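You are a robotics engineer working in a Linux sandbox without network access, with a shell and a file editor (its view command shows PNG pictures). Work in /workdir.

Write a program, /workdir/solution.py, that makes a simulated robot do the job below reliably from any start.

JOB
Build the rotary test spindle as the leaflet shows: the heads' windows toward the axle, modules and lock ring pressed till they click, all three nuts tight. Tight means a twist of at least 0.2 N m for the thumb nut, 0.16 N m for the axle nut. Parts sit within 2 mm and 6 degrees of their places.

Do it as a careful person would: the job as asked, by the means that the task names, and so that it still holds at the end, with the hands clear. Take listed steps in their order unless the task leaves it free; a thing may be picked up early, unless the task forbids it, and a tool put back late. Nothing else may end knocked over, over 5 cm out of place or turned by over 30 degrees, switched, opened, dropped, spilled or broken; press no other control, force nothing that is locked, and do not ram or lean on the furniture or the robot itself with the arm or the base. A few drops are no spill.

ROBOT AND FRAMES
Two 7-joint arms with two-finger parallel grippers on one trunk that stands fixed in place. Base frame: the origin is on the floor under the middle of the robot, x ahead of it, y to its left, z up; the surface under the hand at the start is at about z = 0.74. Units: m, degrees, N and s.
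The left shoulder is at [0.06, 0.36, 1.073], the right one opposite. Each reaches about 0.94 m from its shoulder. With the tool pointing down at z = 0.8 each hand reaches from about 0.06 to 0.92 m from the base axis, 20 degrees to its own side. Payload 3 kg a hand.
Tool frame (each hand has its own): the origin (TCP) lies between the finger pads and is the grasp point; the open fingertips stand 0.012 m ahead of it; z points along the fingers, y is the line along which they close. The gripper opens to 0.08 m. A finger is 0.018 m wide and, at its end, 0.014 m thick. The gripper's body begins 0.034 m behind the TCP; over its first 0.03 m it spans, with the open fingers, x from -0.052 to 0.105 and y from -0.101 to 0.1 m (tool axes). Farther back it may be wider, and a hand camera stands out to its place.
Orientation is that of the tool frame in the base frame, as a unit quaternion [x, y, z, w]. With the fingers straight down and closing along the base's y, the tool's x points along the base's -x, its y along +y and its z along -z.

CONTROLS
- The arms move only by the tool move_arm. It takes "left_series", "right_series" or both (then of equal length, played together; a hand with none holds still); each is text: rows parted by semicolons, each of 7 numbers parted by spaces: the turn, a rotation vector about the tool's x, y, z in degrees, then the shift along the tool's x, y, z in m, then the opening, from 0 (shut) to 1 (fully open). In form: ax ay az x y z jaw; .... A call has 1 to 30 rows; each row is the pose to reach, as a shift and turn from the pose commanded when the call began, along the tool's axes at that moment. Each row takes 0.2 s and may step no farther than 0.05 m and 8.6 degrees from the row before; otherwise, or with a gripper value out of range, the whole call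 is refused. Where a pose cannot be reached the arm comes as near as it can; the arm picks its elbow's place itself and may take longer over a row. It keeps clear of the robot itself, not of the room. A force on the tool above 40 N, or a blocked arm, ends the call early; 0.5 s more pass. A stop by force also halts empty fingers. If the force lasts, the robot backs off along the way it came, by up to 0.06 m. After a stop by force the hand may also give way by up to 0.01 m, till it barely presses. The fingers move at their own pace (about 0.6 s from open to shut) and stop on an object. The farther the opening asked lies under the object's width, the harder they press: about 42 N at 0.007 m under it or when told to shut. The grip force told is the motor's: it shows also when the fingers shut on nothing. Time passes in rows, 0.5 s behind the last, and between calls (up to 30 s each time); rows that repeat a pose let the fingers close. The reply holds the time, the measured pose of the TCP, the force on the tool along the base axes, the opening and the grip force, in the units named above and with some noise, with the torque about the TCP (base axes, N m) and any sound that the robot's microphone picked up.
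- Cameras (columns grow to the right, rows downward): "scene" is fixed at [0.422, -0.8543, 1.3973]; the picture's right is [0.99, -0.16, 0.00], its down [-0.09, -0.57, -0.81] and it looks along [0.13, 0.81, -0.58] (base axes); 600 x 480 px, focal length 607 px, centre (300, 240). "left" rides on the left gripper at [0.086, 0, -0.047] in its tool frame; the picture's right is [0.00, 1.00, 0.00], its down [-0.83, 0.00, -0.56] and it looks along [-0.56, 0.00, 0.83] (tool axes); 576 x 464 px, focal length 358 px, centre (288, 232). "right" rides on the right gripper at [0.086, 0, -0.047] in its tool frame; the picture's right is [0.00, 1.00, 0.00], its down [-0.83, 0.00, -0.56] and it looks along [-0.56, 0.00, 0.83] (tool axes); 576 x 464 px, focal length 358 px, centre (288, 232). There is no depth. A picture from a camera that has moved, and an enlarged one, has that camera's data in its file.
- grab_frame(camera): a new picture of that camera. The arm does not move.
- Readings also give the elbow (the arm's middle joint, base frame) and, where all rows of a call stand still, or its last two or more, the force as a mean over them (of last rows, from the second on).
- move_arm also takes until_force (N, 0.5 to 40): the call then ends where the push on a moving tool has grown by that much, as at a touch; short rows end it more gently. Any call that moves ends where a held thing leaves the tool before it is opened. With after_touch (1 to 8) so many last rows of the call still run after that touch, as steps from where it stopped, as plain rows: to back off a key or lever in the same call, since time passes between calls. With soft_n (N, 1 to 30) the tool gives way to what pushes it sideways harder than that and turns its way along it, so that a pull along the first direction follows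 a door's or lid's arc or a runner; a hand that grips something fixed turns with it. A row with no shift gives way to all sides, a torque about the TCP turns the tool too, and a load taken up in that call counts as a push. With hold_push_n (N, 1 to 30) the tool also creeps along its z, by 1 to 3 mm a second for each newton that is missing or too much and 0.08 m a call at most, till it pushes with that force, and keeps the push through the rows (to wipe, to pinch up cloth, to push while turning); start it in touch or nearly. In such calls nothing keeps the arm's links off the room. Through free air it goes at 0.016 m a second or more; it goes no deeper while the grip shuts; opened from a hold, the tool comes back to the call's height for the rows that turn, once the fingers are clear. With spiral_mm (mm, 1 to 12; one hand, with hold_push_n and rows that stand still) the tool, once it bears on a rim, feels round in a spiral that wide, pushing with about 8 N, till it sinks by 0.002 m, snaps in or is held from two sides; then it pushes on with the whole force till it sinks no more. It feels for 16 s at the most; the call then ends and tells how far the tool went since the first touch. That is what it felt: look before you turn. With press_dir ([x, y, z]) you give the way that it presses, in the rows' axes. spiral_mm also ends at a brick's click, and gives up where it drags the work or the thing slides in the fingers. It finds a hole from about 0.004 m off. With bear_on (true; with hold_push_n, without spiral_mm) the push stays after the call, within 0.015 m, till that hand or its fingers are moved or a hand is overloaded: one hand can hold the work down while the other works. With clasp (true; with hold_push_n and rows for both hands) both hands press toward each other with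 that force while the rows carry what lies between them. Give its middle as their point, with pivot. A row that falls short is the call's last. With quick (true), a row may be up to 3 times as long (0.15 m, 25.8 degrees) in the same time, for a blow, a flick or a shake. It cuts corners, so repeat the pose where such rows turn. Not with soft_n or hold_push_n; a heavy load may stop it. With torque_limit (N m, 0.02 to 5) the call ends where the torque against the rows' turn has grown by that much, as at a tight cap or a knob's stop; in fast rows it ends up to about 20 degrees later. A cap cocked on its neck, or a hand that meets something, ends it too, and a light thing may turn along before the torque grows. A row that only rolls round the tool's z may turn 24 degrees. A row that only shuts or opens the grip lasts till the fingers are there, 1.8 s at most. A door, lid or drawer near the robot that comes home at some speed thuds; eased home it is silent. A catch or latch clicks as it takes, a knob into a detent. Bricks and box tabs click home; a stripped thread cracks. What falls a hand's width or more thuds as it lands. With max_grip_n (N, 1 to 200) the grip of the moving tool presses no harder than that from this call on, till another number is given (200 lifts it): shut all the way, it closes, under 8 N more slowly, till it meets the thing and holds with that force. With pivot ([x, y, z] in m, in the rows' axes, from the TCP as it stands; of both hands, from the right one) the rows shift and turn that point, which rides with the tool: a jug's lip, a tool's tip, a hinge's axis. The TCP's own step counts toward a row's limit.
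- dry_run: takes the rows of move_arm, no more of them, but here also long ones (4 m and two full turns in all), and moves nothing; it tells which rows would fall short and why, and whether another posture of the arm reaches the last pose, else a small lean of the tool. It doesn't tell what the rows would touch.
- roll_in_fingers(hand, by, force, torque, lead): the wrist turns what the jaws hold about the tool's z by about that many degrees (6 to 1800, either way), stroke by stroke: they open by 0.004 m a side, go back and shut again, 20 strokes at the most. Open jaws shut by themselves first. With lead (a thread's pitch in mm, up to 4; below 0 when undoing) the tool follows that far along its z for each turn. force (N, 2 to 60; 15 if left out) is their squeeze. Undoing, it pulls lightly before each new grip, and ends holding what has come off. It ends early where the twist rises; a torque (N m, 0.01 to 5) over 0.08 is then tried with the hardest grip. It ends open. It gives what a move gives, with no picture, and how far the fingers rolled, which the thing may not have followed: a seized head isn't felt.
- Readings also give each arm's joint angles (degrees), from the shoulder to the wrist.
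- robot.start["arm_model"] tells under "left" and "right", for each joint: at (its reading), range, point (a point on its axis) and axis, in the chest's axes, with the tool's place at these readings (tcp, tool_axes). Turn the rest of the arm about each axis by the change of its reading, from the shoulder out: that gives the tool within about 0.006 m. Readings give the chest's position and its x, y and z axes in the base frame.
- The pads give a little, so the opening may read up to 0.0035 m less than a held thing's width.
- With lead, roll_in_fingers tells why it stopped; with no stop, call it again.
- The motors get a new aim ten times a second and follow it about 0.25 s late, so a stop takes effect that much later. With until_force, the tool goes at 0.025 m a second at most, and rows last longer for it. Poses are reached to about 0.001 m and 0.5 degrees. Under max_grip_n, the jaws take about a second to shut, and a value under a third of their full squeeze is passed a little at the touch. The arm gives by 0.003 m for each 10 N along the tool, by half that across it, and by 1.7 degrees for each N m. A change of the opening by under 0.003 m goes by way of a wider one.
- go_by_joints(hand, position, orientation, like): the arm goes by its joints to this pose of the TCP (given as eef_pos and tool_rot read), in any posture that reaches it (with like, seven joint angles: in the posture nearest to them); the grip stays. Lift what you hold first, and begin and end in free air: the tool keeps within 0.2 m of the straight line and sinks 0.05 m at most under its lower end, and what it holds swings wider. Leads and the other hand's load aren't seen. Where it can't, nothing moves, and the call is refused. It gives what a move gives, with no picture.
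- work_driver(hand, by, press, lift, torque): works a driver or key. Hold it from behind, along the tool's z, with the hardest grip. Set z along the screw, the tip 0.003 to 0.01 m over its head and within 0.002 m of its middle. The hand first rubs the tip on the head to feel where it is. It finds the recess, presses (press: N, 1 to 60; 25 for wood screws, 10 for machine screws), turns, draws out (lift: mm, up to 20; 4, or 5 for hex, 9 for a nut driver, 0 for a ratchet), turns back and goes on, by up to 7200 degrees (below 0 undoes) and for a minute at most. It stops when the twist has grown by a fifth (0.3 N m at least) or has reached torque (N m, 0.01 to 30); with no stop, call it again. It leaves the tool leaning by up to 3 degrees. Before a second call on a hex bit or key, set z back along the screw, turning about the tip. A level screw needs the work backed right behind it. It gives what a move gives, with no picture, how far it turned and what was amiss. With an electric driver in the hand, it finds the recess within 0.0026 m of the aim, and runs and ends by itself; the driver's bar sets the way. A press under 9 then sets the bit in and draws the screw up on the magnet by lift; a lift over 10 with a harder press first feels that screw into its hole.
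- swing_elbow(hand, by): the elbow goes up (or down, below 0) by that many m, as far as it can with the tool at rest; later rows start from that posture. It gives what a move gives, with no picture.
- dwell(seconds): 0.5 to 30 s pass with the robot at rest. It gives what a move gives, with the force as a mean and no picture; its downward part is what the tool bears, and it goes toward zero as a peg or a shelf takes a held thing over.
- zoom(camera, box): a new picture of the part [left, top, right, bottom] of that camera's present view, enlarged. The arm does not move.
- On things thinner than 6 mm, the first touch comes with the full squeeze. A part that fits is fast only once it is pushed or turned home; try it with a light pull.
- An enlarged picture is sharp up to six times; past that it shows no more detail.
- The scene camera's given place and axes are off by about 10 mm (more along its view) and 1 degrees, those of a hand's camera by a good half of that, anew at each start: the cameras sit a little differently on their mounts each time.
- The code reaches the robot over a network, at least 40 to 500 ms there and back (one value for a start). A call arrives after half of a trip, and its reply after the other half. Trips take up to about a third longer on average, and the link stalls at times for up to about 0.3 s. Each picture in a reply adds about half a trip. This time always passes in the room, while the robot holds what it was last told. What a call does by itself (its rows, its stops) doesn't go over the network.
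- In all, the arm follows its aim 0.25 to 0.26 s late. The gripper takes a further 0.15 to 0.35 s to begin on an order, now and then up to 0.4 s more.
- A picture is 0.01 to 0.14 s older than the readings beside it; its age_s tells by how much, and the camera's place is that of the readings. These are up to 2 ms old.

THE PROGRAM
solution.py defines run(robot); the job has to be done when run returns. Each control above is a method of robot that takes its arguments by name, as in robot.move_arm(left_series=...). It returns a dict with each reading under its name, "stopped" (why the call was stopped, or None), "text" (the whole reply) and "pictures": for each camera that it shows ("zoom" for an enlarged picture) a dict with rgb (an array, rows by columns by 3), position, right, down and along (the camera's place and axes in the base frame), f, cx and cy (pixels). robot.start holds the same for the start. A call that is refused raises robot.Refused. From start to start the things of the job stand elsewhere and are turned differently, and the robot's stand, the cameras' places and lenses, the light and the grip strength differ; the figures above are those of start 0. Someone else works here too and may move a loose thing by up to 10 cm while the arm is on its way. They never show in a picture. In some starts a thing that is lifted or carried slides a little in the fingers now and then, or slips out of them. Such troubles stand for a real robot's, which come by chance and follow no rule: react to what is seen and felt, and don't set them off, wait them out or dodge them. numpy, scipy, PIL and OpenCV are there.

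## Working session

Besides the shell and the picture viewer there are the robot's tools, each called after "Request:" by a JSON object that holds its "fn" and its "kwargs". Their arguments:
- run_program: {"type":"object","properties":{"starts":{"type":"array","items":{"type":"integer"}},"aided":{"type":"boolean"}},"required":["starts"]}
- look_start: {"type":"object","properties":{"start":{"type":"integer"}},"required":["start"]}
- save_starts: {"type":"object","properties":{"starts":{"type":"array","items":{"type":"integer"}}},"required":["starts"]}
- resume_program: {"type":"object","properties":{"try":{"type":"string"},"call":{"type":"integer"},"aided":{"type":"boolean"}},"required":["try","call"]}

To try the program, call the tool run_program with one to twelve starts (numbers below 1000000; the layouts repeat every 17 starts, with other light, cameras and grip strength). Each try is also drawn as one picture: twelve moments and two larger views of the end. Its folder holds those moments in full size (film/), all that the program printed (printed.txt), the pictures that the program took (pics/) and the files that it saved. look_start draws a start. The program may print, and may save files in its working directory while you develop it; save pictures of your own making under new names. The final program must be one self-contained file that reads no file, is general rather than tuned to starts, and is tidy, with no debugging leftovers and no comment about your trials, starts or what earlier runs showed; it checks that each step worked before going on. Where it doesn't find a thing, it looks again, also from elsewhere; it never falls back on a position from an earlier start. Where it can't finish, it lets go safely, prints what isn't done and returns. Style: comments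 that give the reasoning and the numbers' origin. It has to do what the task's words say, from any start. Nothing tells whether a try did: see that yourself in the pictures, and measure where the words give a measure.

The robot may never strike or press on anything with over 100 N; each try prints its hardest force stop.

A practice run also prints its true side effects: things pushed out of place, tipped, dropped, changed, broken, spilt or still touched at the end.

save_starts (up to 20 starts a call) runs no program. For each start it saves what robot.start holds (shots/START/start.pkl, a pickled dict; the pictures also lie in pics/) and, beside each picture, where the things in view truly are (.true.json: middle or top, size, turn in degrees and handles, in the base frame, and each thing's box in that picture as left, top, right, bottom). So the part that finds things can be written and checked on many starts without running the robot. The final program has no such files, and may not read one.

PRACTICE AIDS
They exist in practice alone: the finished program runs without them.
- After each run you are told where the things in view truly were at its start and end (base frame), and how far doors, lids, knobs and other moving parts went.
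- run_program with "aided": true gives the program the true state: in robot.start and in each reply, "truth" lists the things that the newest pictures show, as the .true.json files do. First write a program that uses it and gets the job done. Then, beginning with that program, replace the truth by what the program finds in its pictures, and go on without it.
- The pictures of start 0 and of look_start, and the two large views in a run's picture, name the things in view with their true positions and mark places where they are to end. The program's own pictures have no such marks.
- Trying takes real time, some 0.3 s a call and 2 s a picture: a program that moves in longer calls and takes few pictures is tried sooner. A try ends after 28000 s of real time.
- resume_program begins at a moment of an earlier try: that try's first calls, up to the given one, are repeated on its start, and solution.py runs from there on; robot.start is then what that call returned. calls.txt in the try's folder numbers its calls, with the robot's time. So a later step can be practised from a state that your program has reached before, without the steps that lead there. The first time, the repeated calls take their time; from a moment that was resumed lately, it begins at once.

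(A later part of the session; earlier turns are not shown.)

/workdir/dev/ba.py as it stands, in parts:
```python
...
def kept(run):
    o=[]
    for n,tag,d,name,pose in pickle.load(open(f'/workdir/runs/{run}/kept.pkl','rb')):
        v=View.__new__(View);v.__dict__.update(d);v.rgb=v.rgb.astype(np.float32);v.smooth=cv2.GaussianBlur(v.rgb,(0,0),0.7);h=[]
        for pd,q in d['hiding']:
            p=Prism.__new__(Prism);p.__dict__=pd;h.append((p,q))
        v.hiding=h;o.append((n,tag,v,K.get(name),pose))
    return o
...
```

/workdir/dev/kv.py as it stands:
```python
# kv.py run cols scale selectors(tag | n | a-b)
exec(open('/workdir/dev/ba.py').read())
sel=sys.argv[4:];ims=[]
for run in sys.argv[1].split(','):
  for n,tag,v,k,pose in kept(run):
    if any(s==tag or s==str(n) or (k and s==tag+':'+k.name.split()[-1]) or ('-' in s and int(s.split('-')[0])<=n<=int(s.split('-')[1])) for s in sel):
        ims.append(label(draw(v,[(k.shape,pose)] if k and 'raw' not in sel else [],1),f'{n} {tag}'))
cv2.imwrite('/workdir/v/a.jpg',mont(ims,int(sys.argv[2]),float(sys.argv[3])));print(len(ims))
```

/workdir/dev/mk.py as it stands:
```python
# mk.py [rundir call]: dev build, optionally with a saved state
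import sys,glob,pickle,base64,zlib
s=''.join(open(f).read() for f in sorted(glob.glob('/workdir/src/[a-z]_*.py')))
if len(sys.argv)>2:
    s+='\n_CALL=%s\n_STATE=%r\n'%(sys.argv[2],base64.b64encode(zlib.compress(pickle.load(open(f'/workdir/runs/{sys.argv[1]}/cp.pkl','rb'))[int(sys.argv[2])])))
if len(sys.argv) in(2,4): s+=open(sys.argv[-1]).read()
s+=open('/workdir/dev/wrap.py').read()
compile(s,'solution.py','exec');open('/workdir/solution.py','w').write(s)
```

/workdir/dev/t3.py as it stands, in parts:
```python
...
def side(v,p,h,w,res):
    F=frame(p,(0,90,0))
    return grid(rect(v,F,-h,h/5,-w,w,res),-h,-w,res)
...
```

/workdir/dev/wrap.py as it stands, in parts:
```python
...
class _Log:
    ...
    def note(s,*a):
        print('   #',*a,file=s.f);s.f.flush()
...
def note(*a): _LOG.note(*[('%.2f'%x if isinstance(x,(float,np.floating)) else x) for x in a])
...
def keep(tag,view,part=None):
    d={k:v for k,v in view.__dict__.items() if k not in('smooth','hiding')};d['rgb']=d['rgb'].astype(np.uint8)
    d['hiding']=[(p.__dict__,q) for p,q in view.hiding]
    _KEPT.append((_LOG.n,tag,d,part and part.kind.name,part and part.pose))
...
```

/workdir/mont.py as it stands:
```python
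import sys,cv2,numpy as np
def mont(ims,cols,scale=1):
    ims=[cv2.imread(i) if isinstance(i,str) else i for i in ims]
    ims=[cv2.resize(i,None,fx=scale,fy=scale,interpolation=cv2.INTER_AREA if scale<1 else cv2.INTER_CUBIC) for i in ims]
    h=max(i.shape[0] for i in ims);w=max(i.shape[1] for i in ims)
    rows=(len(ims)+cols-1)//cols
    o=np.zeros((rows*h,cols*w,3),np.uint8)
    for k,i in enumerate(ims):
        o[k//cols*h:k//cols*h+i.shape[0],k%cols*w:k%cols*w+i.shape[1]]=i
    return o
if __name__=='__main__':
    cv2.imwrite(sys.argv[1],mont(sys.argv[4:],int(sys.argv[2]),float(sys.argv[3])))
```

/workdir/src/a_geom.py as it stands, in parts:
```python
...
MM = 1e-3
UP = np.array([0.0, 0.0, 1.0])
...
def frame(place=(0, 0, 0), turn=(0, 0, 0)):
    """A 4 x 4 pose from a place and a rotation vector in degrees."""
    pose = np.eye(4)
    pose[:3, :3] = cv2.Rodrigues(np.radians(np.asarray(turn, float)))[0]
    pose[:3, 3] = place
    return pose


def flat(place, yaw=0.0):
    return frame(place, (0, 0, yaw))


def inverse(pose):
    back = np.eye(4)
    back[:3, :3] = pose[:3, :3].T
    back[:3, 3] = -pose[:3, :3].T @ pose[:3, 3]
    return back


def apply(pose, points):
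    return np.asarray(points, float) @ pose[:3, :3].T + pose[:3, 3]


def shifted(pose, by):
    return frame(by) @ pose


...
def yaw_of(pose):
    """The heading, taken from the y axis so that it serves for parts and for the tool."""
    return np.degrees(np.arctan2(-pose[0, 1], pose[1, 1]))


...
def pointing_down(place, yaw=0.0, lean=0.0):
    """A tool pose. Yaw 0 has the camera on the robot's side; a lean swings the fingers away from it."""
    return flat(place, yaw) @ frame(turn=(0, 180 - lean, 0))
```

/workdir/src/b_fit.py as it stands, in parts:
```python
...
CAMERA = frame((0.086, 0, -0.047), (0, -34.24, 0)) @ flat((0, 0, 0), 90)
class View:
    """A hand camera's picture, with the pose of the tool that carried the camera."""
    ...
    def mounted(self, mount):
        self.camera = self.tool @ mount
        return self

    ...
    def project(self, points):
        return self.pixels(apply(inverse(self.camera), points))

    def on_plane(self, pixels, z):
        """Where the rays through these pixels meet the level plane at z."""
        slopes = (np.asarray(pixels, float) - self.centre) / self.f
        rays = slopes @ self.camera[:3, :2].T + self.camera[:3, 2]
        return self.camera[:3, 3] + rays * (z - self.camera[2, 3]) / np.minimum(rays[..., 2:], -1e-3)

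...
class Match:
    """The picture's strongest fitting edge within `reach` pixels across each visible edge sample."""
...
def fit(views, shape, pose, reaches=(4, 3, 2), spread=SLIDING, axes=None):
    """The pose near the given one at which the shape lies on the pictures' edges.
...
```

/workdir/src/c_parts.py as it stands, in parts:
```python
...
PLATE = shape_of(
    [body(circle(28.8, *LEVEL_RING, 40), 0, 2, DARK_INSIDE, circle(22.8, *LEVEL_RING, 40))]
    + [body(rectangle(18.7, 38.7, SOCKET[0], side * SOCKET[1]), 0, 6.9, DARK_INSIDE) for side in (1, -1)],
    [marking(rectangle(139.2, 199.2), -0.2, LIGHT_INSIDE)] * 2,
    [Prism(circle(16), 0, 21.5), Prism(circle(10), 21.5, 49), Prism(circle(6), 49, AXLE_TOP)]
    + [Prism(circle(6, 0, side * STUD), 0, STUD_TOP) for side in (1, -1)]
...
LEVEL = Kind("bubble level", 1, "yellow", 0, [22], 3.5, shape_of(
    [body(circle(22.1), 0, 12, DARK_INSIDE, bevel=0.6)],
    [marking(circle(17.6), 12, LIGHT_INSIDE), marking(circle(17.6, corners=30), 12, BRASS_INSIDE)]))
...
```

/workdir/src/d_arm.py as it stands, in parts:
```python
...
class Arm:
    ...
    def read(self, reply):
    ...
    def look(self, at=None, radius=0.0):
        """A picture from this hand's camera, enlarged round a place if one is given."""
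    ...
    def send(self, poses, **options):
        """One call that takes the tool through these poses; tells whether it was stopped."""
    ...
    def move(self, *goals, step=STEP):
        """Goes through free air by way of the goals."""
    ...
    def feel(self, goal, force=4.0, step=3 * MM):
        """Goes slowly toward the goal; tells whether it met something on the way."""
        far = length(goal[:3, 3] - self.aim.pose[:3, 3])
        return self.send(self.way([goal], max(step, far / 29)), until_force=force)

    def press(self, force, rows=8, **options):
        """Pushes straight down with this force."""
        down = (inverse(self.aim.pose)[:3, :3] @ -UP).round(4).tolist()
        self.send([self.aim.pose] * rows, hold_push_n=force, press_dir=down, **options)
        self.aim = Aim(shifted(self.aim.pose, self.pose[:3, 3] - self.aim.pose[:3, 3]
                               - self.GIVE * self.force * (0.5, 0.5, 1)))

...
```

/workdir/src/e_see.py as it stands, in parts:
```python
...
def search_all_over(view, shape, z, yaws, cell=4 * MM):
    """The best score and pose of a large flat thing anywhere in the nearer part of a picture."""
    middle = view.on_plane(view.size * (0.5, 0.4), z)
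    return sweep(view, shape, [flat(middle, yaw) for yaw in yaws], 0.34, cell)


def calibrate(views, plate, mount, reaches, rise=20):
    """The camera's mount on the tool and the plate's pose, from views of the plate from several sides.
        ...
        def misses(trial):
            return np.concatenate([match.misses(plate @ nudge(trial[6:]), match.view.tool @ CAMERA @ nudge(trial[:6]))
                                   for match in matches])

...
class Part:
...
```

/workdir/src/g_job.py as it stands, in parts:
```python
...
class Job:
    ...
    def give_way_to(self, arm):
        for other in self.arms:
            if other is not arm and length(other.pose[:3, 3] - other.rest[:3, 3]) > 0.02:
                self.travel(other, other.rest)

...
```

View /workdir/start0/pics/000_scene.png

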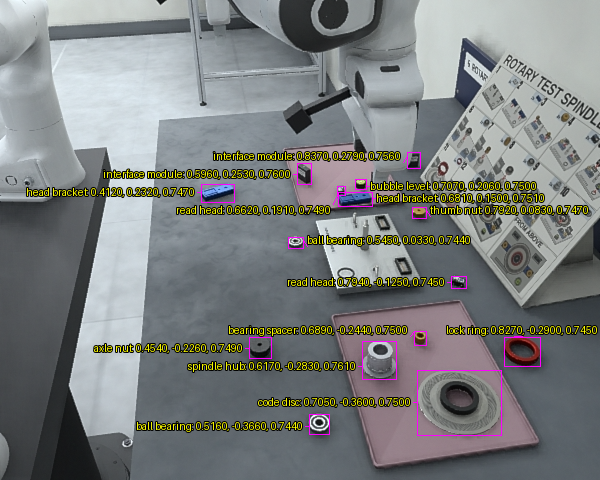

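```bash
cd /workdir && python3 dev/kv.py 011_start0 4 0.7 over raw
```

```text
16
```

View /workdir/v/a.jpg

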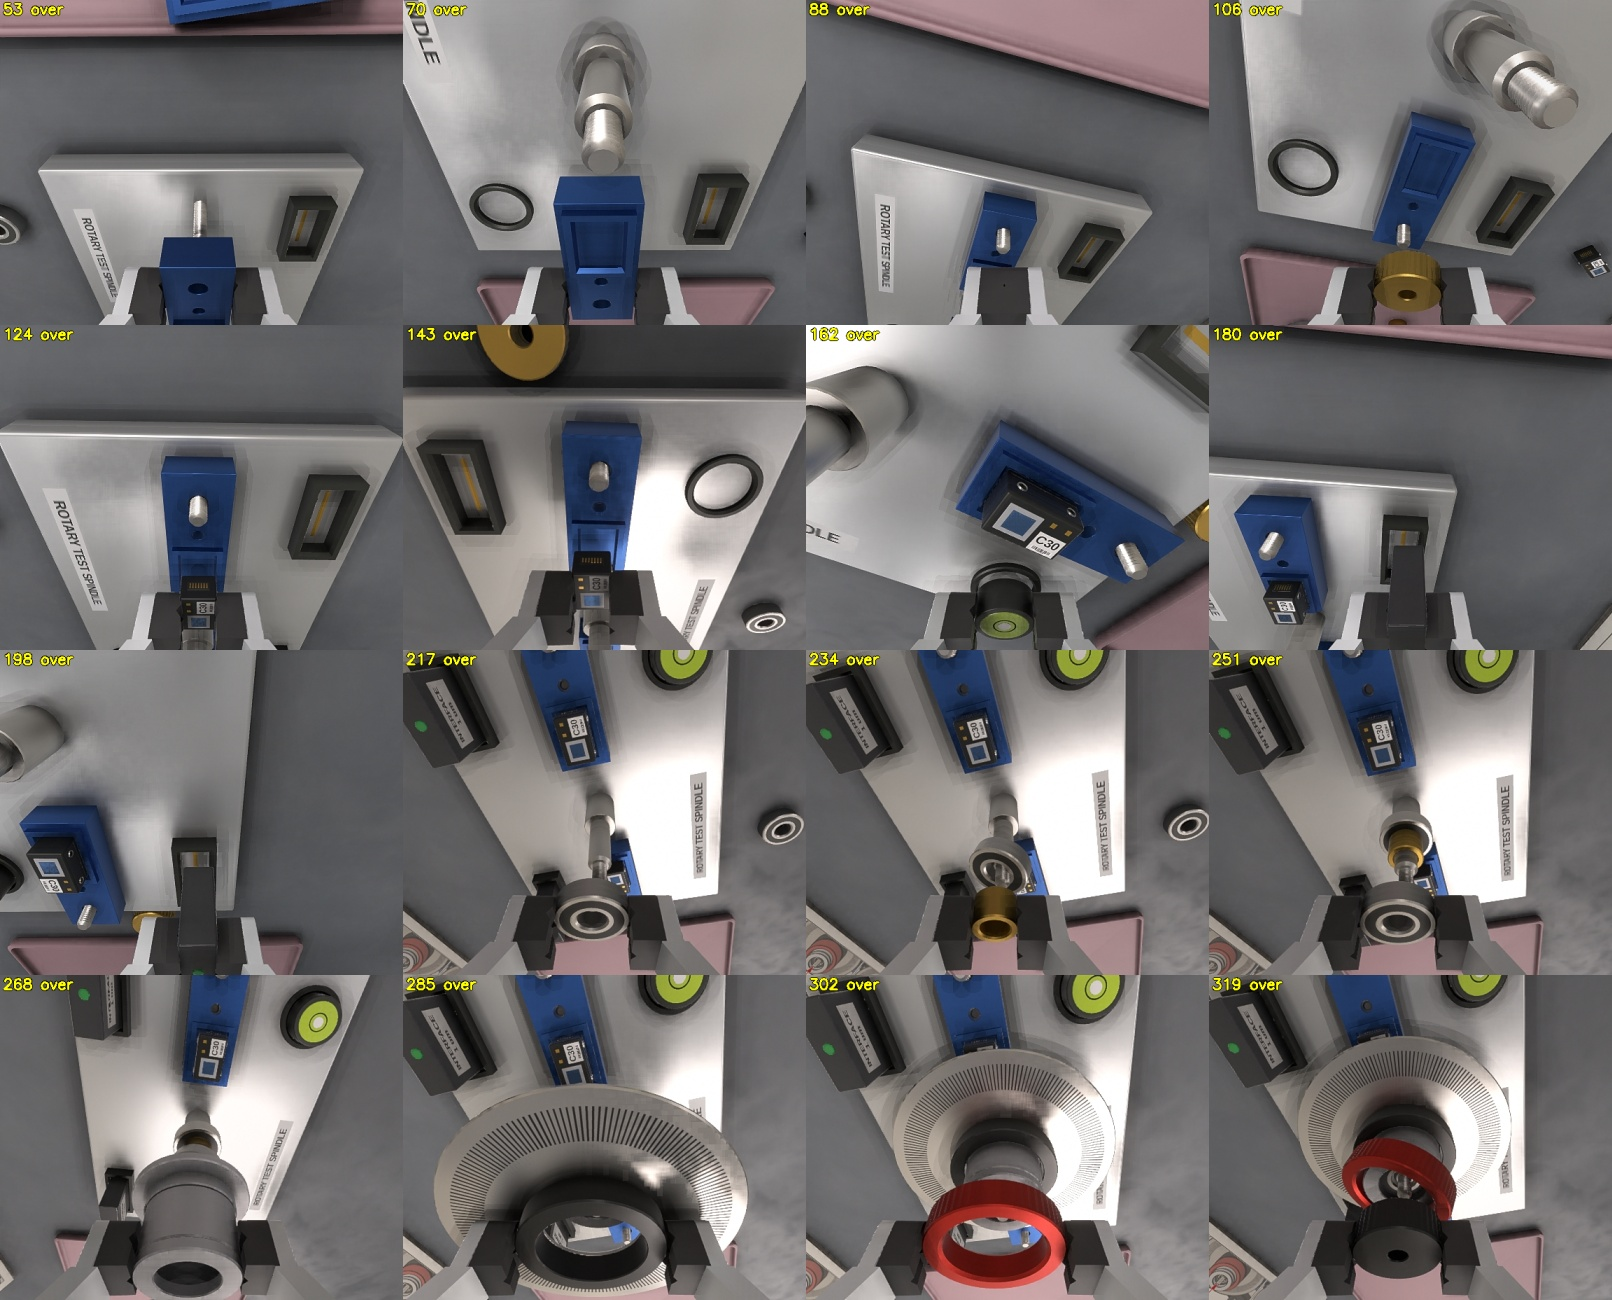

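```bash
cd /workdir && cat > dev/t18.py <<'EOF'
exec(open('/workdir/dev/ba.py').read())
import re
C=pickle.load(open('/workdir/dev/cal12.pkl','rb'))
def unbias(s,side,V):
    st=pickle.load(open(f'/workdir/shots/{s}/start.pkl','rb'))
    T=frame(st[side+'_eef_pos']);T[:3,:3]=Rotation.from_quat(st[side+'_tool_rot']).as_matrix()
    told=View(st['pictures'][side],CAMERA).tool@CAMERA;true=T@CAMERA
    B=true[:3,:3]@told[:3,:3].T;off0=(told@inverse(CAMERA))[:3,3]-T[:3,3];off=told[:3,3]-true[:3,3]
    for v in V:
        c=shifted(v.tool,off0)@CAMERA;c[:3,3]-=off;c[:3,:3]=B@c[:3,:3];v.tool=c@inverse(CAMERA)
    return np.degrees(cv2.Rodrigues(B)[0].ravel()),off*1e3
if __name__=='__main__':
  for s in(0,1,2,7):
    Ks=kept(f'012_start{s}')
    L={}
    for l in open(f'/workdir/runs/012_start{s}/log.txt'):
        m=re.match(r'(\d+) .* p=(\[[^]]*\])',l)
        if m: L[int(m[1])]=np.array(eval(m[2]))
    for side in('left','right'):
        N=[(n,v) for n,tag,v,k,p in Ks if tag.split()[0]==side and tag.split()[1] in('near','far','low')];m,P=C[s,side];V=[v for n,v in N]
        for step in(0,1):
            b=unbias(s,side,V) if step else ''
            d=np.array([v.tool[:3,3]*1e3-L[n-1] for n,v in N])
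            m,P=calibrate(V,P,m,(6,4,3,2,2,2))
            res=[np.median(np.abs(Match(v,PLATE,P,2).misses(P))) for v in V]
            e=np.array([(fit([v],PLATE,P)-P)[:2,3] for v in V])*1e3
            print(s,side[0],'tcp',d.mean(0).round(2),d.std(0).round(2),((m-CAMERA)[:3,3]*1e3).round(2),(P[:3,3]*1e3).round(2),round(yaw_of(P),2),'res %.2f'%np.mean(res),'err',np.sqrt((e**2).mean(0)).round(2),b and b[0])
EOF
python3 dev/t18.py
```

```text
0 l tcp [ 0.   -0.01 -0.11] [0.25 0.45 0.19] [4.06 1.57 4.98] [659.99 -19.9  755.32] -0.04 res 0.24 err [0.2  0.16] 
0 l tcp [ 0.   -0.01 -0.09] [0.25 0.45 0.18] [3.96 1.47 4.89] [660.   -20.08 755.36] -0.07 res 0.24 err [0.18 0.14] [-0.063 -0.003 -0.007]
0 r tcp [ 0.16 -0.26 -0.39] [0.27 0.37 0.24] [-7.84  3.99  4.27] [660.25 -20.09 754.87] -0.05 res 0.30 err [0.18 0.16] 
0 r tcp [ 0.15 -0.29 -0.41] [0.26 0.37 0.2 ] [-7.76  3.85  4.29] [660.26 -20.26 754.82] -0.04 res 0.32 err [0.2  0.19] [-0.056 -0.002  0.021]
1 l tcp [-0.15 -0.11 -0.12] [0.22 0.39 0.23] [ 5.02  2.   -1.34] [609.87  30.39 755.45] -0.03 res 0.30 err [0.14 0.2 ] 
1 l tcp [-0.15 -0.14 -0.08] [0.22 0.4  0.21] [ 4.77  1.82 -1.6 ] [609.84  30.04 755.63] -0.05 res 0.31 err [0.14 0.13] [-0.113  0.005  0.022]
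1 r tcp [-0.02  0.24  0.1 ] [0.3  0.34 0.35] [0.57 4.35 6.  ] [609.81  30.74 754.67] 0.02 res 0.32 err [0.22 0.18] 
1 r tcp [-0.03  0.21  0.07] [0.29 0.33 0.32] [0.68 4.18 6.02] [609.81  30.45 754.57] 0.03 res 0.26 err [0.27 0.14] [-0.106  0.005  0.017]
2 l tcp [-0.13 -0.29  0.18] [0.34 0.3  0.29] [ 8.6   2.84 -0.33] [659.55 -20.28 755.91] 0.07 res 0.29 err [0.24 0.15] 
2 l tcp [-0.13 -0.25  0.07] [0.33 0.29 0.23] [ 8.61  3.09 -0.31] [659.8  -20.03 755.88] 0.01 res 0.28 err [0.17 0.12] [ 0.073 -0.086 -0.034]
2 r tcp [-0.29 -0.11  0.11] [0.3  0.26 0.16] [-0.72 -2.85  7.33] [659.6  -20.15 754.97] 0.09 res 0.31 err [0.22 0.16] 
2 r tcp [-0.26 -0.05  0.04] [0.29 0.27 0.18] [-0.92 -2.76  7.26] [659.87 -19.96 755.04] 0.05 res 0.28 err [0.17 0.12] [ 0.053 -0.094 -0.061]
7 l tcp [-0.07 -0.17 -0.02] [0.29 0.37 0.42] [-2.68 -1.57 -5.77] [609.97 -19.98 753.69] 0.23 res 0.49 err [0.38 0.36] 
7 l tcp [-0.09 -0.12 -0.04] [0.3  0.38 0.41] [-2.56 -1.47 -5.62] [609.96 -19.72 753.58] 0.28 res 0.50 err [0.39 0.35] [ 0.072  0.005 -0.044]
7 r tcp [ 0.29 -0.2   0.  ] [0.21 0.41 0.2 ] [ 4.86  4.91 -2.23] [610.52 -20.35 754.07] -0.2 res 0.33 err [0.14 0.23] 
7 r tcp [ 0.3  -0.16  0.02] [0.23 0.42 0.19] [ 4.85  5.   -2.22] [610.53 -20.13 754.13] -0.21 res 0.28 err [0.14 0.17] [ 0.055  0.001 -0.035]
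```

```bash
cd /workdir && cat > dev/t19.py <<'EOF'
__name__='x';exec(open('/workdir/dev/t18.py').read())
Ks=kept('011_start0');L={}
for l in open(f'/workdir/runs/011_start0/log.txt'):
    m=re.match(r'(\d+) .*(left|right).* p=(\[[^]]*\])',l)
    if m: L[int(m[1])]=(m[2],np.array(eval(m[3])))
D={}
for n,tag,v,k,p in Ks:
    j=n-1
    while j not in L:j-=1
    unbias(0,L[j][0],[v]);D.setdefault(tag,[]).append(v.tool[:3,3]*1e3-L[j][1])
for t,d in D.items(): print(t,len(d),np.mean(d,0),np.std(d,0))
EOF
python3 dev/t19.py; sed -n 60,100p runs/011_start0/log.txt | cut -c1-330; cat start0/pics/000_left.json; ls runs/011_start0; ls runs/011_start0/pics | head -20
```

```text
close 16 [ 0.13  -0.04  -0.303] [0.194 0.272 0.253]
shut 16 [ 0.107 -0.152 -0.145] [0.204 0.189 0.125]
carried 16 [ 0.009 -0.116 -0.257] [0.234 0.253 0.265]
over 16 [-0.027 -0.1   -0.296] [0.264 0.303 0.356]
built 16 [-0.036 -0.202  0.026] [0.158 0.24  0.307]
landed 3 [-0.087 -0.062 -0.305] [0.094 0.07  0.097]
rolled 3 [ 0.083 -0.233 -0.156] [0.093 0.185 0.132]
52 zoom camera=left box=[103.941, 173.115, 465.04, 464.0] ->   
   # carried [ 0.1 -0.   0. ] 0.03 1.00 free [ 1.57  0.01 -0.72] [ 0.28 -0.11  0.44]
53 grab_frame camera=left ->   
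   # plate [-0.77  0.61  0.  ] -0.31 0.82
54 move_arm left=1:0.02363 0.01067 -0.02015 0.144 0.042 4.358 0 -> t=108.3 p=[660.0,53.3,794.3] yaw=-90.2 z=[-0.2,0.2] F=[-0.1,0.2,-1.3] T=[0.03,-0.01,0.02] w=23.4 g=41.8 q=[26,44,1,97,-2,40,-62]  
   # error [-0.13  0.16 23.55]
55 move_arm left=10:0.002082 0.001387 0.000787 -0.123 0.118 27.51 0 until_force=6 -> t=111.2 p=[660.1,52.5,770.9] yaw=-90.2 z=[-0.2,0.2] F=[0.5,0.2,-0.2] T=[-0.05,-0.03,-0.03] w=23.4 g=42.5 q=[26,47,2,96,-2,38,-62] STOP stopped in row 10 (left hand): touch
   # landed [-0.03 -0.64  0.15] over plate 0.15
56 move_arm left=8:0 0 0 0 0 0 0 hold_push_n=8 press_dir=[-0.004, 0.004, 1.0] -> t=113.4 p=[660.3,52.5,770.9] yaw=-90.2 z=[-0.2,0.2] F=[-3.7,0.9,8.5] T=[-0.01,0.05,-0.01] w=23.4 g=41.7 q=[26,47,2,96,-2,38,-62]  
   # pressed [ 0.17 -0.64  0.15]
57 move_arm left=1:-0.06506 -0.06239 0.01256 0.144 -0.565 -2.547 0 -> t=114.2 p=[659.9,52.9,770.9] yaw=-90.2 z=[-0.1,0.2] F=[1.5,-2.4,0.7] T=[0.0,0.0,0.01] w=23.4 g=42.2 q=[26,46,2,96,-2,38,-62]  
58 move_arm left=1:0 0 0 0 0 0 0.425 -> t=115.7 p=[658.9,53.1,770.0] yaw=-90.2 z=[-0.1,0.2] F=[-0.2,-0.1,0.3] T=[0.02,0.01,0.01] w=33.7 g=0.0 q=[26,46,2,96,-2,38,-62]  
59 move_arm left=2:-0 -0 0 0.176 -0.106 -50 0.425 -> t=116.8 p=[659.4,54.4,819.3] yaw=-90.2 z=[-0.1,0.2] F=[-0.8,0.7,-0.3] T=[0.04,0.01,-0.01] w=33.7 g=0.0 q=[25,41,2,98,-2,42,-62]  
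60 zoom camera=left box=[131.662, 184.128, 444.314, 435.987] ->   
   # built 0.78 [-0.33  0.4   0.18] 0.79
   # ===== head bracket checkpoint 60
61 move_arm left=13:0.07353 -0.1947 -97.19 98.32 34.65 -13.41 0.675 -> t=120.4 p=[693.8,150.9,833.1] yaw=7.2 z=[-0.2,-0.2] F=[0.5,0.0,1.2] T=[0.01,0.0,-0.03] w=53.5 g=0.1 q=[34,40,-18,99,17,44,15]  
62 grab_frame camera=left ->   
   # seen head bracket 1.00 [-0.04  0.26  0.  ] [681.85 150.15 744.3 ] 6.97
63 move_arm left=2:-0.07419 -0.05407 0.1425 -0.373 0.333 49.65 0.425 -> t=121.6 p=[694.9,152.7,783.9] yaw=7.0 z=[-0.2,-0.1] F=[-0.1,0.2,-0.1] T=[0.06,-0.01,0.02] w=33.4 g=0.0 q=[32,46,-16,98,18,40,14]  
64 zoom camera=left box=[94.665, 153.205, 467.55, 453.584] ->   
   # seen head bracket 1.00 [-0.26 -0.06  0.  ] 7.14
65 move_arm left=8:-0.01317 -0.04464 -0.1587 0.282 -0.184 22.35 0.425 until_force=4.0 -> t=124.0 p=[694.1,151.8,761.9] yaw=7.0 z=[-0.1,-0.2] F=[-0.9,0.1,-0.3] T=[0.03,0.02,-0.02] w=33.4 g=0.0 q=[32,48,-15,97,18,38,14]  
66 move_arm left=1:0 0 0 0 0 0 0 -> t=125.2 p=[694.2,152.4,761.3] yaw=7.0 z=[-0.0,0.2] F=[-0.2,0.0,-0.3] T=[0.04,-0.02,-0.02] w=23.7 g=41.9 q=[32,48,-15,97,18,38,14]  
67 zoom camera=left box=[73.923, 132.478, 485.468, 464.0] ->   
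   # held [12.81 -0.83 16.99] fit [11.12  0.11 17.  ] -0.30 0.73 width 23.70
68 move_arm left=21:-0.1633 -0.1744 96.98 64.42 -237.2 -39.2 0 -> t=130.4 p=[659.1,-91.8,800.0] yaw=-89.8 z=[0.2,0.0] F=[-0.3,-0.2,-0.6] T=[0.01,0.04,0.02] w=23.7 g=42.3 q=[35,56,2,72,-3,52,-51]  
69 zoom camera=left box=[80.101, 136.031, 487.236, 464.0] ->   
   # carried [ 0.17 -0.24 -0.  ] 0.60 0.74 free [ 2.18 -0.17 -1.02] [-0.3  -0.36  0.24]
70 grab_frame camera=left ->   
   # plate [-0.34  0.29 -0.  ] 0.00 1.00
71 move_arm left=1:-0.002939 -0.04243 -0.04989 0.018 0.282 3.748 0 -> t=131.6 p=[659.1,-91.4,796.7] yaw=-89.8 z=[0.2,0.0] F=[0.2,0.5,-0.6] T=[-0.04,0.04,0.02] w=23.7 g=41.9 q=[35,57,2,72,-3,52,-51]  
   # error [-0.94  0.23 23.4 ]
72 move_arm left=10:-0.006109 -0.002798 -0.03483 -0.046 0.12 27.48 0 until_force=6 -> t=132.8 p=[660.2,-92.2,793.8] yaw=-89.8 z=[0.2,0.0] F=[-0.4,-0.5,-0.8] T=[-0.02,-0.01,0.05] w=23.7 g=42.1 q=[35,57,2,71,-3,52,-51] STOP stopped in row 3 (left hand): touch
   # landed [ 0.16 -0.57 20.5 ] over plate 20.50
73 move_arm left=8:0 0 0 0 0 0 0 hold_push_n=10 press_dir=[-0.0, -0.004, 1.0] spiral_mm=3 -> t=146.2 p=[658.5,-93.0,772.7] yaw=-91.3 z=[-0.1,0.6] F=[0.4,-0.6,1.1] T=[-0.02,-0.03,0.02] w=23.7 g=41.6 q=[35,60,3,70,-4,51,-52] STOP the left tool went since the first touch: [-0.0013, 0.0001, 0.0001] | stopped in row 8 (left hand): it
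   # spiral [-1.33 -1.2  -0.49]
74 move_arm left=8:0 0 0 0 0 0 0 hold_push_n=8 press_dir=[-0.0, -0.004, 1.0] -> t=148.4 p=[658.8,-93.3,772.7] yaw=-91.1 z=[0.1,0.2] F=[-3.9,2.5,8.9] T=[-0.04,0.03,0.03] w=23.7 g=42.1 q=[35,60,3,70,-4,51,-52]  
   # pressed [-1.01 -1.6  -0.55]
75 move_arm left=1:0.1238 0.2319 1.26 0.377 -0.575 -2.672 0 -> t=149.4 p=[658.5,-93.2,772.7] yaw=-92.5 z=[0.0,0.6] F=[0.0,1.6,2.5] T=[-0.04,-0.06,0.02] w=23.7 g=42.2 q=[35,60,3,69,-4,51,-53]  
76 move_arm left=1:0 0 0 0 0 0 0.425 -> t=150.7 p=[658.3,-93.2,771.3] yaw=-92.5 z=[0.0,0.6] F=[1.1,0.0,-0.1] T=[-0.03,-0.04,0.0] w=33.7 g=0.0 q=[35,60,3,69,-4,51,-53]  
{"position": [0.3591, 0.2597, 1.1135], "right": [-0.0001, 1.0, 0.0011], "down": [0.8267, -0.0005, 0.5626], "along": [0.5626, 0.001, -0.8267], "f": 358.3, "cx": 288.0, "cy": 232.0, "age_s": 0.041}calls.txt
cp.pkl
film
film.png
kept.pkl
log.txt
pics
printed.txt
solution.py
000_left.json
000_left.png
000_right.json
000_right.png
000_scene.json
000_scene.png
005_left.json
005_left.png
007_left.json
007_left.png
010_left.json
010_left.png
012_left.json
012_left.png
014_left.json
014_left.png
018_right.json
018_right.png
020_right.json
020_right.png
```

```bash
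cd /workdir && cat > dev/probe3.py <<'EOF'

def run(robot):
    import pickle
    job=Job(robot)
    for arm in job.arms: arm.move(arm.rest)
    arm=job.arms[1];arm.move(pointing_down((0.56,-0.04,1.05),0,-5));v=arm.look()
    _,P=search_all_over(v,PLATE,0.756,range(-20,21,4));P=fit([v],PLATE,P,(8,4,2));note(P[:3,3]*1e3)
    R=flat(apply(P,(-0.048,-0.066,0)),0)@pointing_down((0,0,0.05),0)
    arm.move(shifted(R,UP*0.05),R);rng=np.random.default_rng(0);D=[]
    for i in range(36):
        if i>=6: arm.send([arm.aim.pose@frame(np.r_[rng.uniform(-2,2,2),3*(-1)**i]*MM)])
        else: arm.read(robot.dwell(seconds=1))
        r1=arm.pose;v=arm.look();keep('v',v,Part(LEVEL,P));arm.read(robot.dwell(seconds=0.5))
        D.append((arm.aim.pose,r1,arm.pose))
    pickle.dump(D,open('d.pkl','wb'))
    r=robot.grab_frame(camera='right');print(list(r),r['text'][:600])
EOF
python3 dev/mk.py dev/probe3.py
```

```text
(no output)
```

Request:
{"fn": "run_program", "kwargs": {"starts": [1,7]}}

```text
start 1: the program ran to its end; ended at 88 s after 114 calls; force stops 0; side effects: none; picture: runs/013_start1/film.png
truly, at the start (base frame, m): head bracket middle [0.463, 0.154, 0.747], turned 172.0 degrees; read head middle [0.458, 0.223, 0.745], turned 29.0 degrees; ball bearing middle [0.657, -0.205, 0.748], turned 83.0 degrees; head bracket middle [0.807, 0.361, 0.747], turned 155.0 degrees; read head middle [0.766, 0.008, 0.745], turned 159.0 degrees; ball bearing middle [0.455, -0.013, 0.744], turned 72.0 degrees; bubble level middle [0.566, 0.18, 0.75], turned -171.0 degrees; bearing spacer middle [0.543, -0.107, 0.746], turned -78.0 degrees; spindle hub middle [0.456, 0.065, 0.757], turned 135.0 degrees; code disc middle [0.602, -0.366, 0.75], turned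 -114.0 degrees; thumb nut middle [0.59, 0.351, 0.751], turned 18.0 degrees; interface module middle [0.65, 0.242, 0.76], turned 16.0 degrees; thumb nut middle [0.752, 0.113, 0.747], turned -60.0 degrees; interface module middle [0.368, 0.111, 0.756], turned -159.0 degrees; lock ring middle [0.532, -0.273, 0.749], turned -155.0 degrees; axle nut middle [0.622, -0.272, 0.753], turned 138.0 degrees
truly, at the end (base frame, m): head bracket middle [0.463, 0.154, 0.747], turned 172.0 degrees; read head middle [0.458, 0.223, 0.745], turned 29.0 degrees; ball bearing middle [0.657, -0.205, 0.748], turned 83.0 degrees; head bracket middle [0.807, 0.361, 0.747], turned 155.0 degrees; read head middle [0.766, 0.008, 0.745], turned 159.0 degrees; ball bearing middle [0.455, -0.013, 0.744], turned 72.0 degrees; bubble level middle [0.566, 0.18, 0.75], turned -171.0 degrees; bearing spacer middle [0.543, -0.107, 0.746], turned -78.0 degrees; spindle hub middle [0.456, 0.065, 0.757], turned 135.0 degrees; thumb nut middle [0.59, 0.351, 0.751], turned 18.0 degrees; interface module middle [0.65, 0.242, 0.76], turned 16.0 degrees; thumb nut middle [0.752, 0.113, 0.747], turned -60.0 degrees; interface module middle [0.368, 0.111, 0.756], turned -159.0 degrees; spindle base middle [0.61, 0.03, 0.778], turned -90.0 degrees; kitting tray middle [0.597, -0.304, 0.744], turned -114.0 degrees; leaflet middle [0.903, 0.045, 0.873], turned -89.0 degrees
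['stopped', 'text', 'taken', 'pictures'] taken

start 7: the program ran to its end; ended at 88 s after 114 calls; force stops 0; side effects: none; picture: runs/013_start7/film.png
truly, at the start (base frame, m): head bracket middle [0.759, 0.208, 0.747], turned 76.0 degrees; read head middle [0.713, 0.156, 0.749], turned -155.0 degrees; ball bearing middle [0.732, -0.012, 0.744], turned -94.0 degrees; head bracket middle [0.685, 0.47, 0.747], turned -109.0 degrees; read head middle [0.459, 0.318, 0.745], turned -90.0 degrees; ball bearing middle [0.699, -0.231, 0.744], turned -6.0 degrees; bubble level middle [0.473, 0.166, 0.746], turned 130.0 degrees; bearing spacer middle [0.536, -0.154, 0.746], turned 146.0 degrees; spindle hub middle [0.456, -0.093, 0.757], turned -78.0 degrees; code disc middle [0.562, -0.352, 0.75], turned -86.0 degrees; thumb nut middle [0.55, 0.19, 0.751], turned -69.0 degrees; interface module middle [0.796, 0.366, 0.756], turned -22.0 degrees; thumb nut middle [0.4, 0.293, 0.747], turned -63.0 degrees; interface module middle [0.697, 0.373, 0.76], turned -177.0 degrees; lock ring middle [0.501, -0.463, 0.745], turned -165.0 degrees; axle nut middle [0.708, -0.286, 0.749], turned 83.0 degrees
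truly, at the end (base frame, m): head bracket middle [0.759, 0.208, 0.747], turned 76.0 degrees; read head middle [0.713, 0.156, 0.749], turned -155.0 degrees; ball bearing middle [0.732, -0.012, 0.744], turned -94.0 degrees; head bracket middle [0.685, 0.47, 0.747], turned -109.0 degrees; read head middle [0.459, 0.318, 0.745], turned -90.0 degrees; ball bearing middle [0.699, -0.231, 0.744], turned -6.0 degrees; bubble level middle [0.473, 0.166, 0.746], turned 130.0 degrees; bearing spacer middle [0.536, -0.154, 0.746], turned 146.0 degrees; spindle hub middle [0.456, -0.093, 0.757], turned -78.0 degrees; code disc middle [0.562, -0.352, 0.75], turned -86.0 degrees; thumb nut middle [0.55, 0.19, 0.751], turned -69.0 degrees; interface module middle [0.796, 0.366, 0.756], turned -22.0 degrees; thumb nut middle [0.4, 0.293, 0.747], turned -63.0 degrees; interface module middle [0.697, 0.373, 0.76], turned -177.0 degrees; lock ring middle [0.501, -0.463, 0.745], turned -165.0 degrees; axle nut middle [0.708, -0.286, 0.749], turned 83.0 degrees
['stopped', 'text', 'taken', 'pictures'] taken
```

```bash
cd /workdir && cat > dev/t20.py <<'EOF'
__name__='x';exec(open('/workdir/dev/t18.py').read())
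for s in(1,7):
    Ks=kept(f'013_start{s}');V=[k[2] for k in Ks];unbias(s,'right',V);D=np.array(pickle.load(open(f'runs/013_start{s}/d.pkl','rb')))
    m,P=C[s,'right'];[v.mounted(m) for v in V];P=fit(V[:10],PLATE,P,(8,4,2),(3,3,3,1,1,1))
    ring=apply(P,(-0.048,-0.066,0));E={k:[] for k in('aim','r1','r2','cam')}
    for v,d in zip(V,D):
        Q=fit([v],PLATE,P,(5,3,2,2),(3,3,3,1,1,1));q=v.project(apply(Q,(-0.048,-0.066,0)))
        for k,T in zip(E,list(d)+[v.tool]):
            v.camera=T@m;E[k].append((v.on_plane(q,ring[2])-ring)[:2]*1e3)
    for k,e in E.items(): print(s,k,'rest',np.std(e[:6],0),'moving',np.std(e[6:],0))
    print(np.c_[D[:6,1,:3,3],D[:6,2,:3,3],[v.tool[:3,3] for v in V[:6]]]*1e3)
    print('r1-r2',np.std(D[6:,1,:3,3]-D[6:,2,:3,3],0)*1e3,'r2-cam',np.std(D[6:,2,:3,3]-[v.tool[:3,3] for v in V[6:]],0)*1e3,'aim-r2',np.std(D[6:,0,:3,3]-D[6:,2,:3,3],0)*1e3)
EOF
python3 dev/t20.py
```

```text
1 aim rest [0.007 0.007] moving [0.37  0.361]
1 r1 rest [0.051 0.007] moving [0.184 0.141]
1 r2 rest [0.037 0.007] moving [0.219 0.129]
1 cam rest [0.006 0.007] moving [0.155 0.132]
[[560.9   -39.9   805.6   560.9   -39.9   805.5   560.759 -39.734 805.728]
 [560.9   -39.9   805.5   560.9   -39.9   805.5   560.759 -39.738 805.728]
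 [560.9   -39.9   805.5   560.8   -39.9   805.5   560.759 -39.734 805.728]
 [560.9   -39.9   805.5   560.9   -39.9   805.5   560.758 -39.734 805.725]
 [560.8   -39.9   805.5   560.9   -39.9   805.5   560.759 -39.734 805.728]
 [560.9   -39.9   805.5   560.9   -39.9   805.5   560.759 -39.734 805.728]]
r1-r2 [0.137 0.151 0.17 ] r2-cam [0.151 0.195 0.203] aim-r2 [0.333 0.349 0.289]
7 aim rest [0.013 0.011] moving [0.499 0.255]
7 r1 rest [0.013 0.011] moving [0.189 0.116]
7 r2 rest [0.013 0.011] moving [0.25  0.146]
7 cam rest [0.012 0.01 ] moving [0.165 0.108]
[[566.4   -88.8   806.6   566.4   -88.8   806.6   566.753 -89.233 806.633]
 [566.4   -88.8   806.6   566.4   -88.8   806.6   566.753 -89.233 806.633]
 [566.4   -88.8   806.6   566.4   -88.8   806.6   566.753 -89.237 806.633]
 [566.4   -88.8   806.6   566.4   -88.8   806.6   566.753 -89.237 806.633]
 [566.4   -88.8   806.6   566.4   -88.8   806.6   566.751 -89.237 806.63 ]
 [566.4   -88.8   806.6   566.4   -88.8   806.6   566.753 -89.233 806.633]]
r1-r2 [0.12  0.087 0.129] r2-cam [0.169 0.169 0.186] aim-r2 [0.332 0.314 0.376]
```

```bash
cd /workdir && cat > dev/probe4.py <<'EOF'

def run(robot):
    job=Job(robot)
    for arm in job.arms: arm.move(arm.rest)
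    arm=job.arms[1];arm.move(pointing_down((0.56,-0.04,1.05),0,-5));v=arm.look()
    _,P=search_all_over(v,PLATE,0.756,range(-20,21,4));P=fit([v],PLATE,P,(8,4,2))
    for arm in job.arms[::-1]:
        job.give_way_to(arm);arm.opening=0.004;o=[]
        for x,y,yaw in((-0.05,0.06,0),(-0.05,-0.025,0),(0.05,0,-180*0-0)):
          for dy in (0,):
            T=pointing_down(apply(P,(x,y,0.0123)),yaw+dy)
            if x>0: T=pointing_down(apply(P,(0,0.04,0.0123)),-90*arm.sign)
            arm.move(shifted(T,UP*0.08),shifted(T,UP*0.008));arm.feel(shifted(T,-UP*0.005),3,1*MM)
            o.append(round(arm.pose[2,3]*1e3-756,1));arm.press(4,4);o.append(round(arm.pose[2,3]*1e3-756,1));arm.move(shifted(T,UP*0.08))
        print(arm.side,o)
EOF
python3 dev/mk.py dev/probe4.py
```

```text
(no output)
```

Request:
{"fn": "run_program", "kwargs": {"starts": [1,7,2]}}

```text
start 1: the program ran to its end; ended at 57 s after 29 calls; force stops 0; side effects: none; picture: runs/014_start1/film.png
truly, at the start (base frame, m): head bracket middle [0.463, 0.154, 0.747], turned 172.0 degrees; read head middle [0.458, 0.223, 0.745], turned 29.0 degrees; ball bearing middle [0.657, -0.205, 0.748], turned 83.0 degrees; head bracket middle [0.807, 0.361, 0.747], turned 155.0 degrees; read head middle [0.766, 0.008, 0.745], turned 159.0 degrees; ball bearing middle [0.455, -0.013, 0.744], turned 72.0 degrees; bubble level middle [0.566, 0.18, 0.75], turned -171.0 degrees; bearing spacer middle [0.543, -0.107, 0.746], turned -78.0 degrees; spindle hub middle [0.456, 0.065, 0.757], turned 135.0 degrees; code disc middle [0.602, -0.366, 0.75], turned -114.0 degrees; thumb nut middle [0.59, 0.351, 0.751], turned 18.0 degrees; interface module middle [0.65, 0.242, 0.76], turned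 16.0 degrees; thumb nut middle [0.752, 0.113, 0.747], turned -60.0 degrees; interface module middle [0.368, 0.111, 0.756], turned -159.0 degrees; lock ring middle [0.532, -0.273, 0.749], turned -155.0 degrees; axle nut middle [0.622, -0.272, 0.753], turned 138.0 degrees
truly, at the end (base frame, m): head bracket middle [0.463, 0.154, 0.747], turned 172.0 degrees; read head middle [0.458, 0.223, 0.745], turned 29.0 degrees; ball bearing middle [0.657, -0.205, 0.748], turned 83.0 degrees; head bracket middle [0.807, 0.361, 0.747], turned 155.0 degrees; read head middle [0.766, 0.008, 0.745], turned 159.0 degrees; ball bearing middle [0.455, -0.013, 0.744], turned 72.0 degrees; bubble level middle [0.566, 0.18, 0.75], turned -171.0 degrees; bearing spacer middle [0.543, -0.107, 0.746], turned -78.0 degrees; spindle hub middle [0.456, 0.065, 0.757], turned 135.0 degrees; code disc middle [0.602, -0.366, 0.75], turned -114.0 degrees; thumb nut middle [0.59, 0.351, 0.751], turned 18.0 degrees; interface module middle [0.65, 0.242, 0.76], turned 16.0 degrees; thumb nut middle [0.752, 0.113, 0.747], turned -60.0 degrees; interface module middle [0.368, 0.111, 0.756], turned -159.0 degrees; lock ring middle [0.532, -0.273, 0.749], turned -155.0 degrees; axle nut middle [0.622, -0.272, 0.753], turned 138.0 degrees
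right [np.float64(12.3), np.float64(12.3), np.float64(12.5), np.float64(12.5), np.float64(12.4), np.float64(12.3)]
left [np.float64(12.3), np.float64(12.3), np.float64(12.2), np.float64(12.2), np.float64(14.9), np.float64(14.7)]

start 7: the program ran to its end; ended at 57 s after 29 calls; force stops 0; side effects: none; picture: runs/014_start7/film.png
truly, at the start (base frame, m): head bracket middle [0.759, 0.208, 0.747], turned 76.0 degrees; read head middle [0.713, 0.156, 0.749], turned -155.0 degrees; ball bearing middle [0.732, -0.012, 0.744], turned -94.0 degrees; head bracket middle [0.685, 0.47, 0.747], turned -109.0 degrees; read head middle [0.459, 0.318, 0.745], turned -90.0 degrees; ball bearing middle [0.699, -0.231, 0.744], turned -6.0 degrees; bubble level middle [0.473, 0.166, 0.746], turned 130.0 degrees; bearing spacer middle [0.536, -0.154, 0.746], turned 146.0 degrees; spindle hub middle [0.456, -0.093, 0.757], turned -78.0 degrees; code disc middle [0.562, -0.352, 0.75], turned -86.0 degrees; thumb nut middle [0.55, 0.19, 0.751], turned -69.0 degrees; interface module middle [0.796, 0.366, 0.756], turned -22.0 degrees; thumb nut middle [0.4, 0.293, 0.747], turned -63.0 degrees; interface module middle [0.697, 0.373, 0.76], turned -177.0 degrees; lock ring middle [0.501, -0.463, 0.745], turned -165.0 degrees; axle nut middle [0.708, -0.286, 0.749], turned 83.0 degrees
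truly, at the end (base frame, m): head bracket middle [0.759, 0.208, 0.747], turned 76.0 degrees; read head middle [0.713, 0.156, 0.749], turned -155.0 degrees; ball bearing middle [0.732, -0.012, 0.744], turned -94.0 degrees; head bracket middle [0.685, 0.47, 0.747], turned -109.0 degrees; read head middle [0.459, 0.318, 0.745], turned -90.0 degrees; ball bearing middle [0.699, -0.231, 0.744], turned -6.0 degrees; bubble level middle [0.473, 0.166, 0.746], turned 130.0 degrees; bearing spacer middle [0.536, -0.154, 0.746], turned 146.0 degrees; spindle hub middle [0.456, -0.093, 0.757], turned -78.0 degrees; code disc middle [0.562, -0.352, 0.75], turned -86.0 degrees; thumb nut middle [0.55, 0.19, 0.751], turned -69.0 degrees; interface module middle [0.796, 0.366, 0.756], turned -22.0 degrees; thumb nut middle [0.4, 0.293, 0.747], turned -63.0 degrees; interface module middle [0.697, 0.373, 0.76], turned -177.0 degrees; lock ring middle [0.501, -0.463, 0.745], turned -165.0 degrees; axle nut middle [0.708, -0.286, 0.749], turned 83.0 degrees
right [np.float64(12.2), np.float64(12.2), np.float64(12.3), np.float64(12.3), np.float64(12.5), np.float64(12.4)]
left [np.float64(12.4), np.float64(12.3), np.float64(12.2), np.float64(12.2), np.float64(15.1), np.float64(14.8)]

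start 2: the program ran to its end; ended at 58 s after 29 calls; force stops 0; side effects: none; picture: runs/014_start2/film.png
truly, at the start (base frame, m): head bracket middle [0.461, 0.267, 0.747], turned 114.0 degrees; read head middle [0.895, 0.379, 0.745], turned 70.0 degrees; ball bearing middle [0.802, -0.141, 0.744], turned 119.0 degrees; head bracket middle [0.723, 0.426, 0.747], turned 27.0 degrees; read head middle [0.51, 0.394, 0.745], turned 115.0 degrees; bubble level middle [0.68, 0.367, 0.75], turned -144.0 degrees; bearing spacer middle [0.78, 0.059, 0.746], turned -115.0 degrees; spindle hub middle [0.551, -0.182, 0.757], turned 155.0 degrees; code disc middle [0.736, -0.376, 0.75], turned -91.0 degrees; thumb nut middle [0.702, 0.278, 0.751], turned -121.0 degrees; interface module middle [0.628, 0.312, 0.76], turned 137.0 degrees; thumb nut middle [0.613, 0.15, 0.751], turned -90.0 degrees; interface module middle [0.728, 0.11, 0.756], turned 48.0 degrees; lock ring middle [0.718, -0.247, 0.749], turned -64.0 degrees; axle nut middle [0.791, -0.025, 0.749], turned -174.0 degrees; spindle base middle [0.66, -0.02, 0.778], turned -90.0 degrees
truly, at the end (base frame, m): head bracket middle [0.461, 0.267, 0.747], turned 114.0 degrees; read head middle [0.895, 0.379, 0.745], turned 70.0 degrees; ball bearing middle [0.802, -0.141, 0.744], turned 119.0 degrees; head bracket middle [0.723, 0.426, 0.747], turned 27.0 degrees; read head middle [0.51, 0.394, 0.745], turned 115.0 degrees; ball bearing middle [0.462, -0.36, 0.744], turned -50.0 degrees; bubble level middle [0.68, 0.367, 0.75], turned -144.0 degrees; bearing spacer middle [0.78, 0.059, 0.746], turned -115.0 degrees; spindle hub middle [0.551, -0.182, 0.757], turned 155.0 degrees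; code disc middle [0.736, -0.376, 0.75], turned -91.0 degrees; thumb nut middle [0.702, 0.278, 0.751], turned -121.0 degrees; interface module middle [0.628, 0.312, 0.76], turned 137.0 degrees; thumb nut middle [0.613, 0.15, 0.751], turned -90.0 degrees; interface module middle [0.728, 0.11, 0.756], turned 48.0 degrees; lock ring middle [0.718, -0.247, 0.749], turned -64.0 degrees; axle nut middle [0.791, -0.025, 0.749], turned -174.0 degrees
right [np.float64(12.5), np.float64(12.4), np.float64(12.5), np.float64(12.4), np.float64(12.2), np.float64(12.4)]
left [np.float64(12.2), np.float64(12.2), np.float64(12.4), np.float64(12.4), np.float64(15.0), np.float64(14.9)]
```

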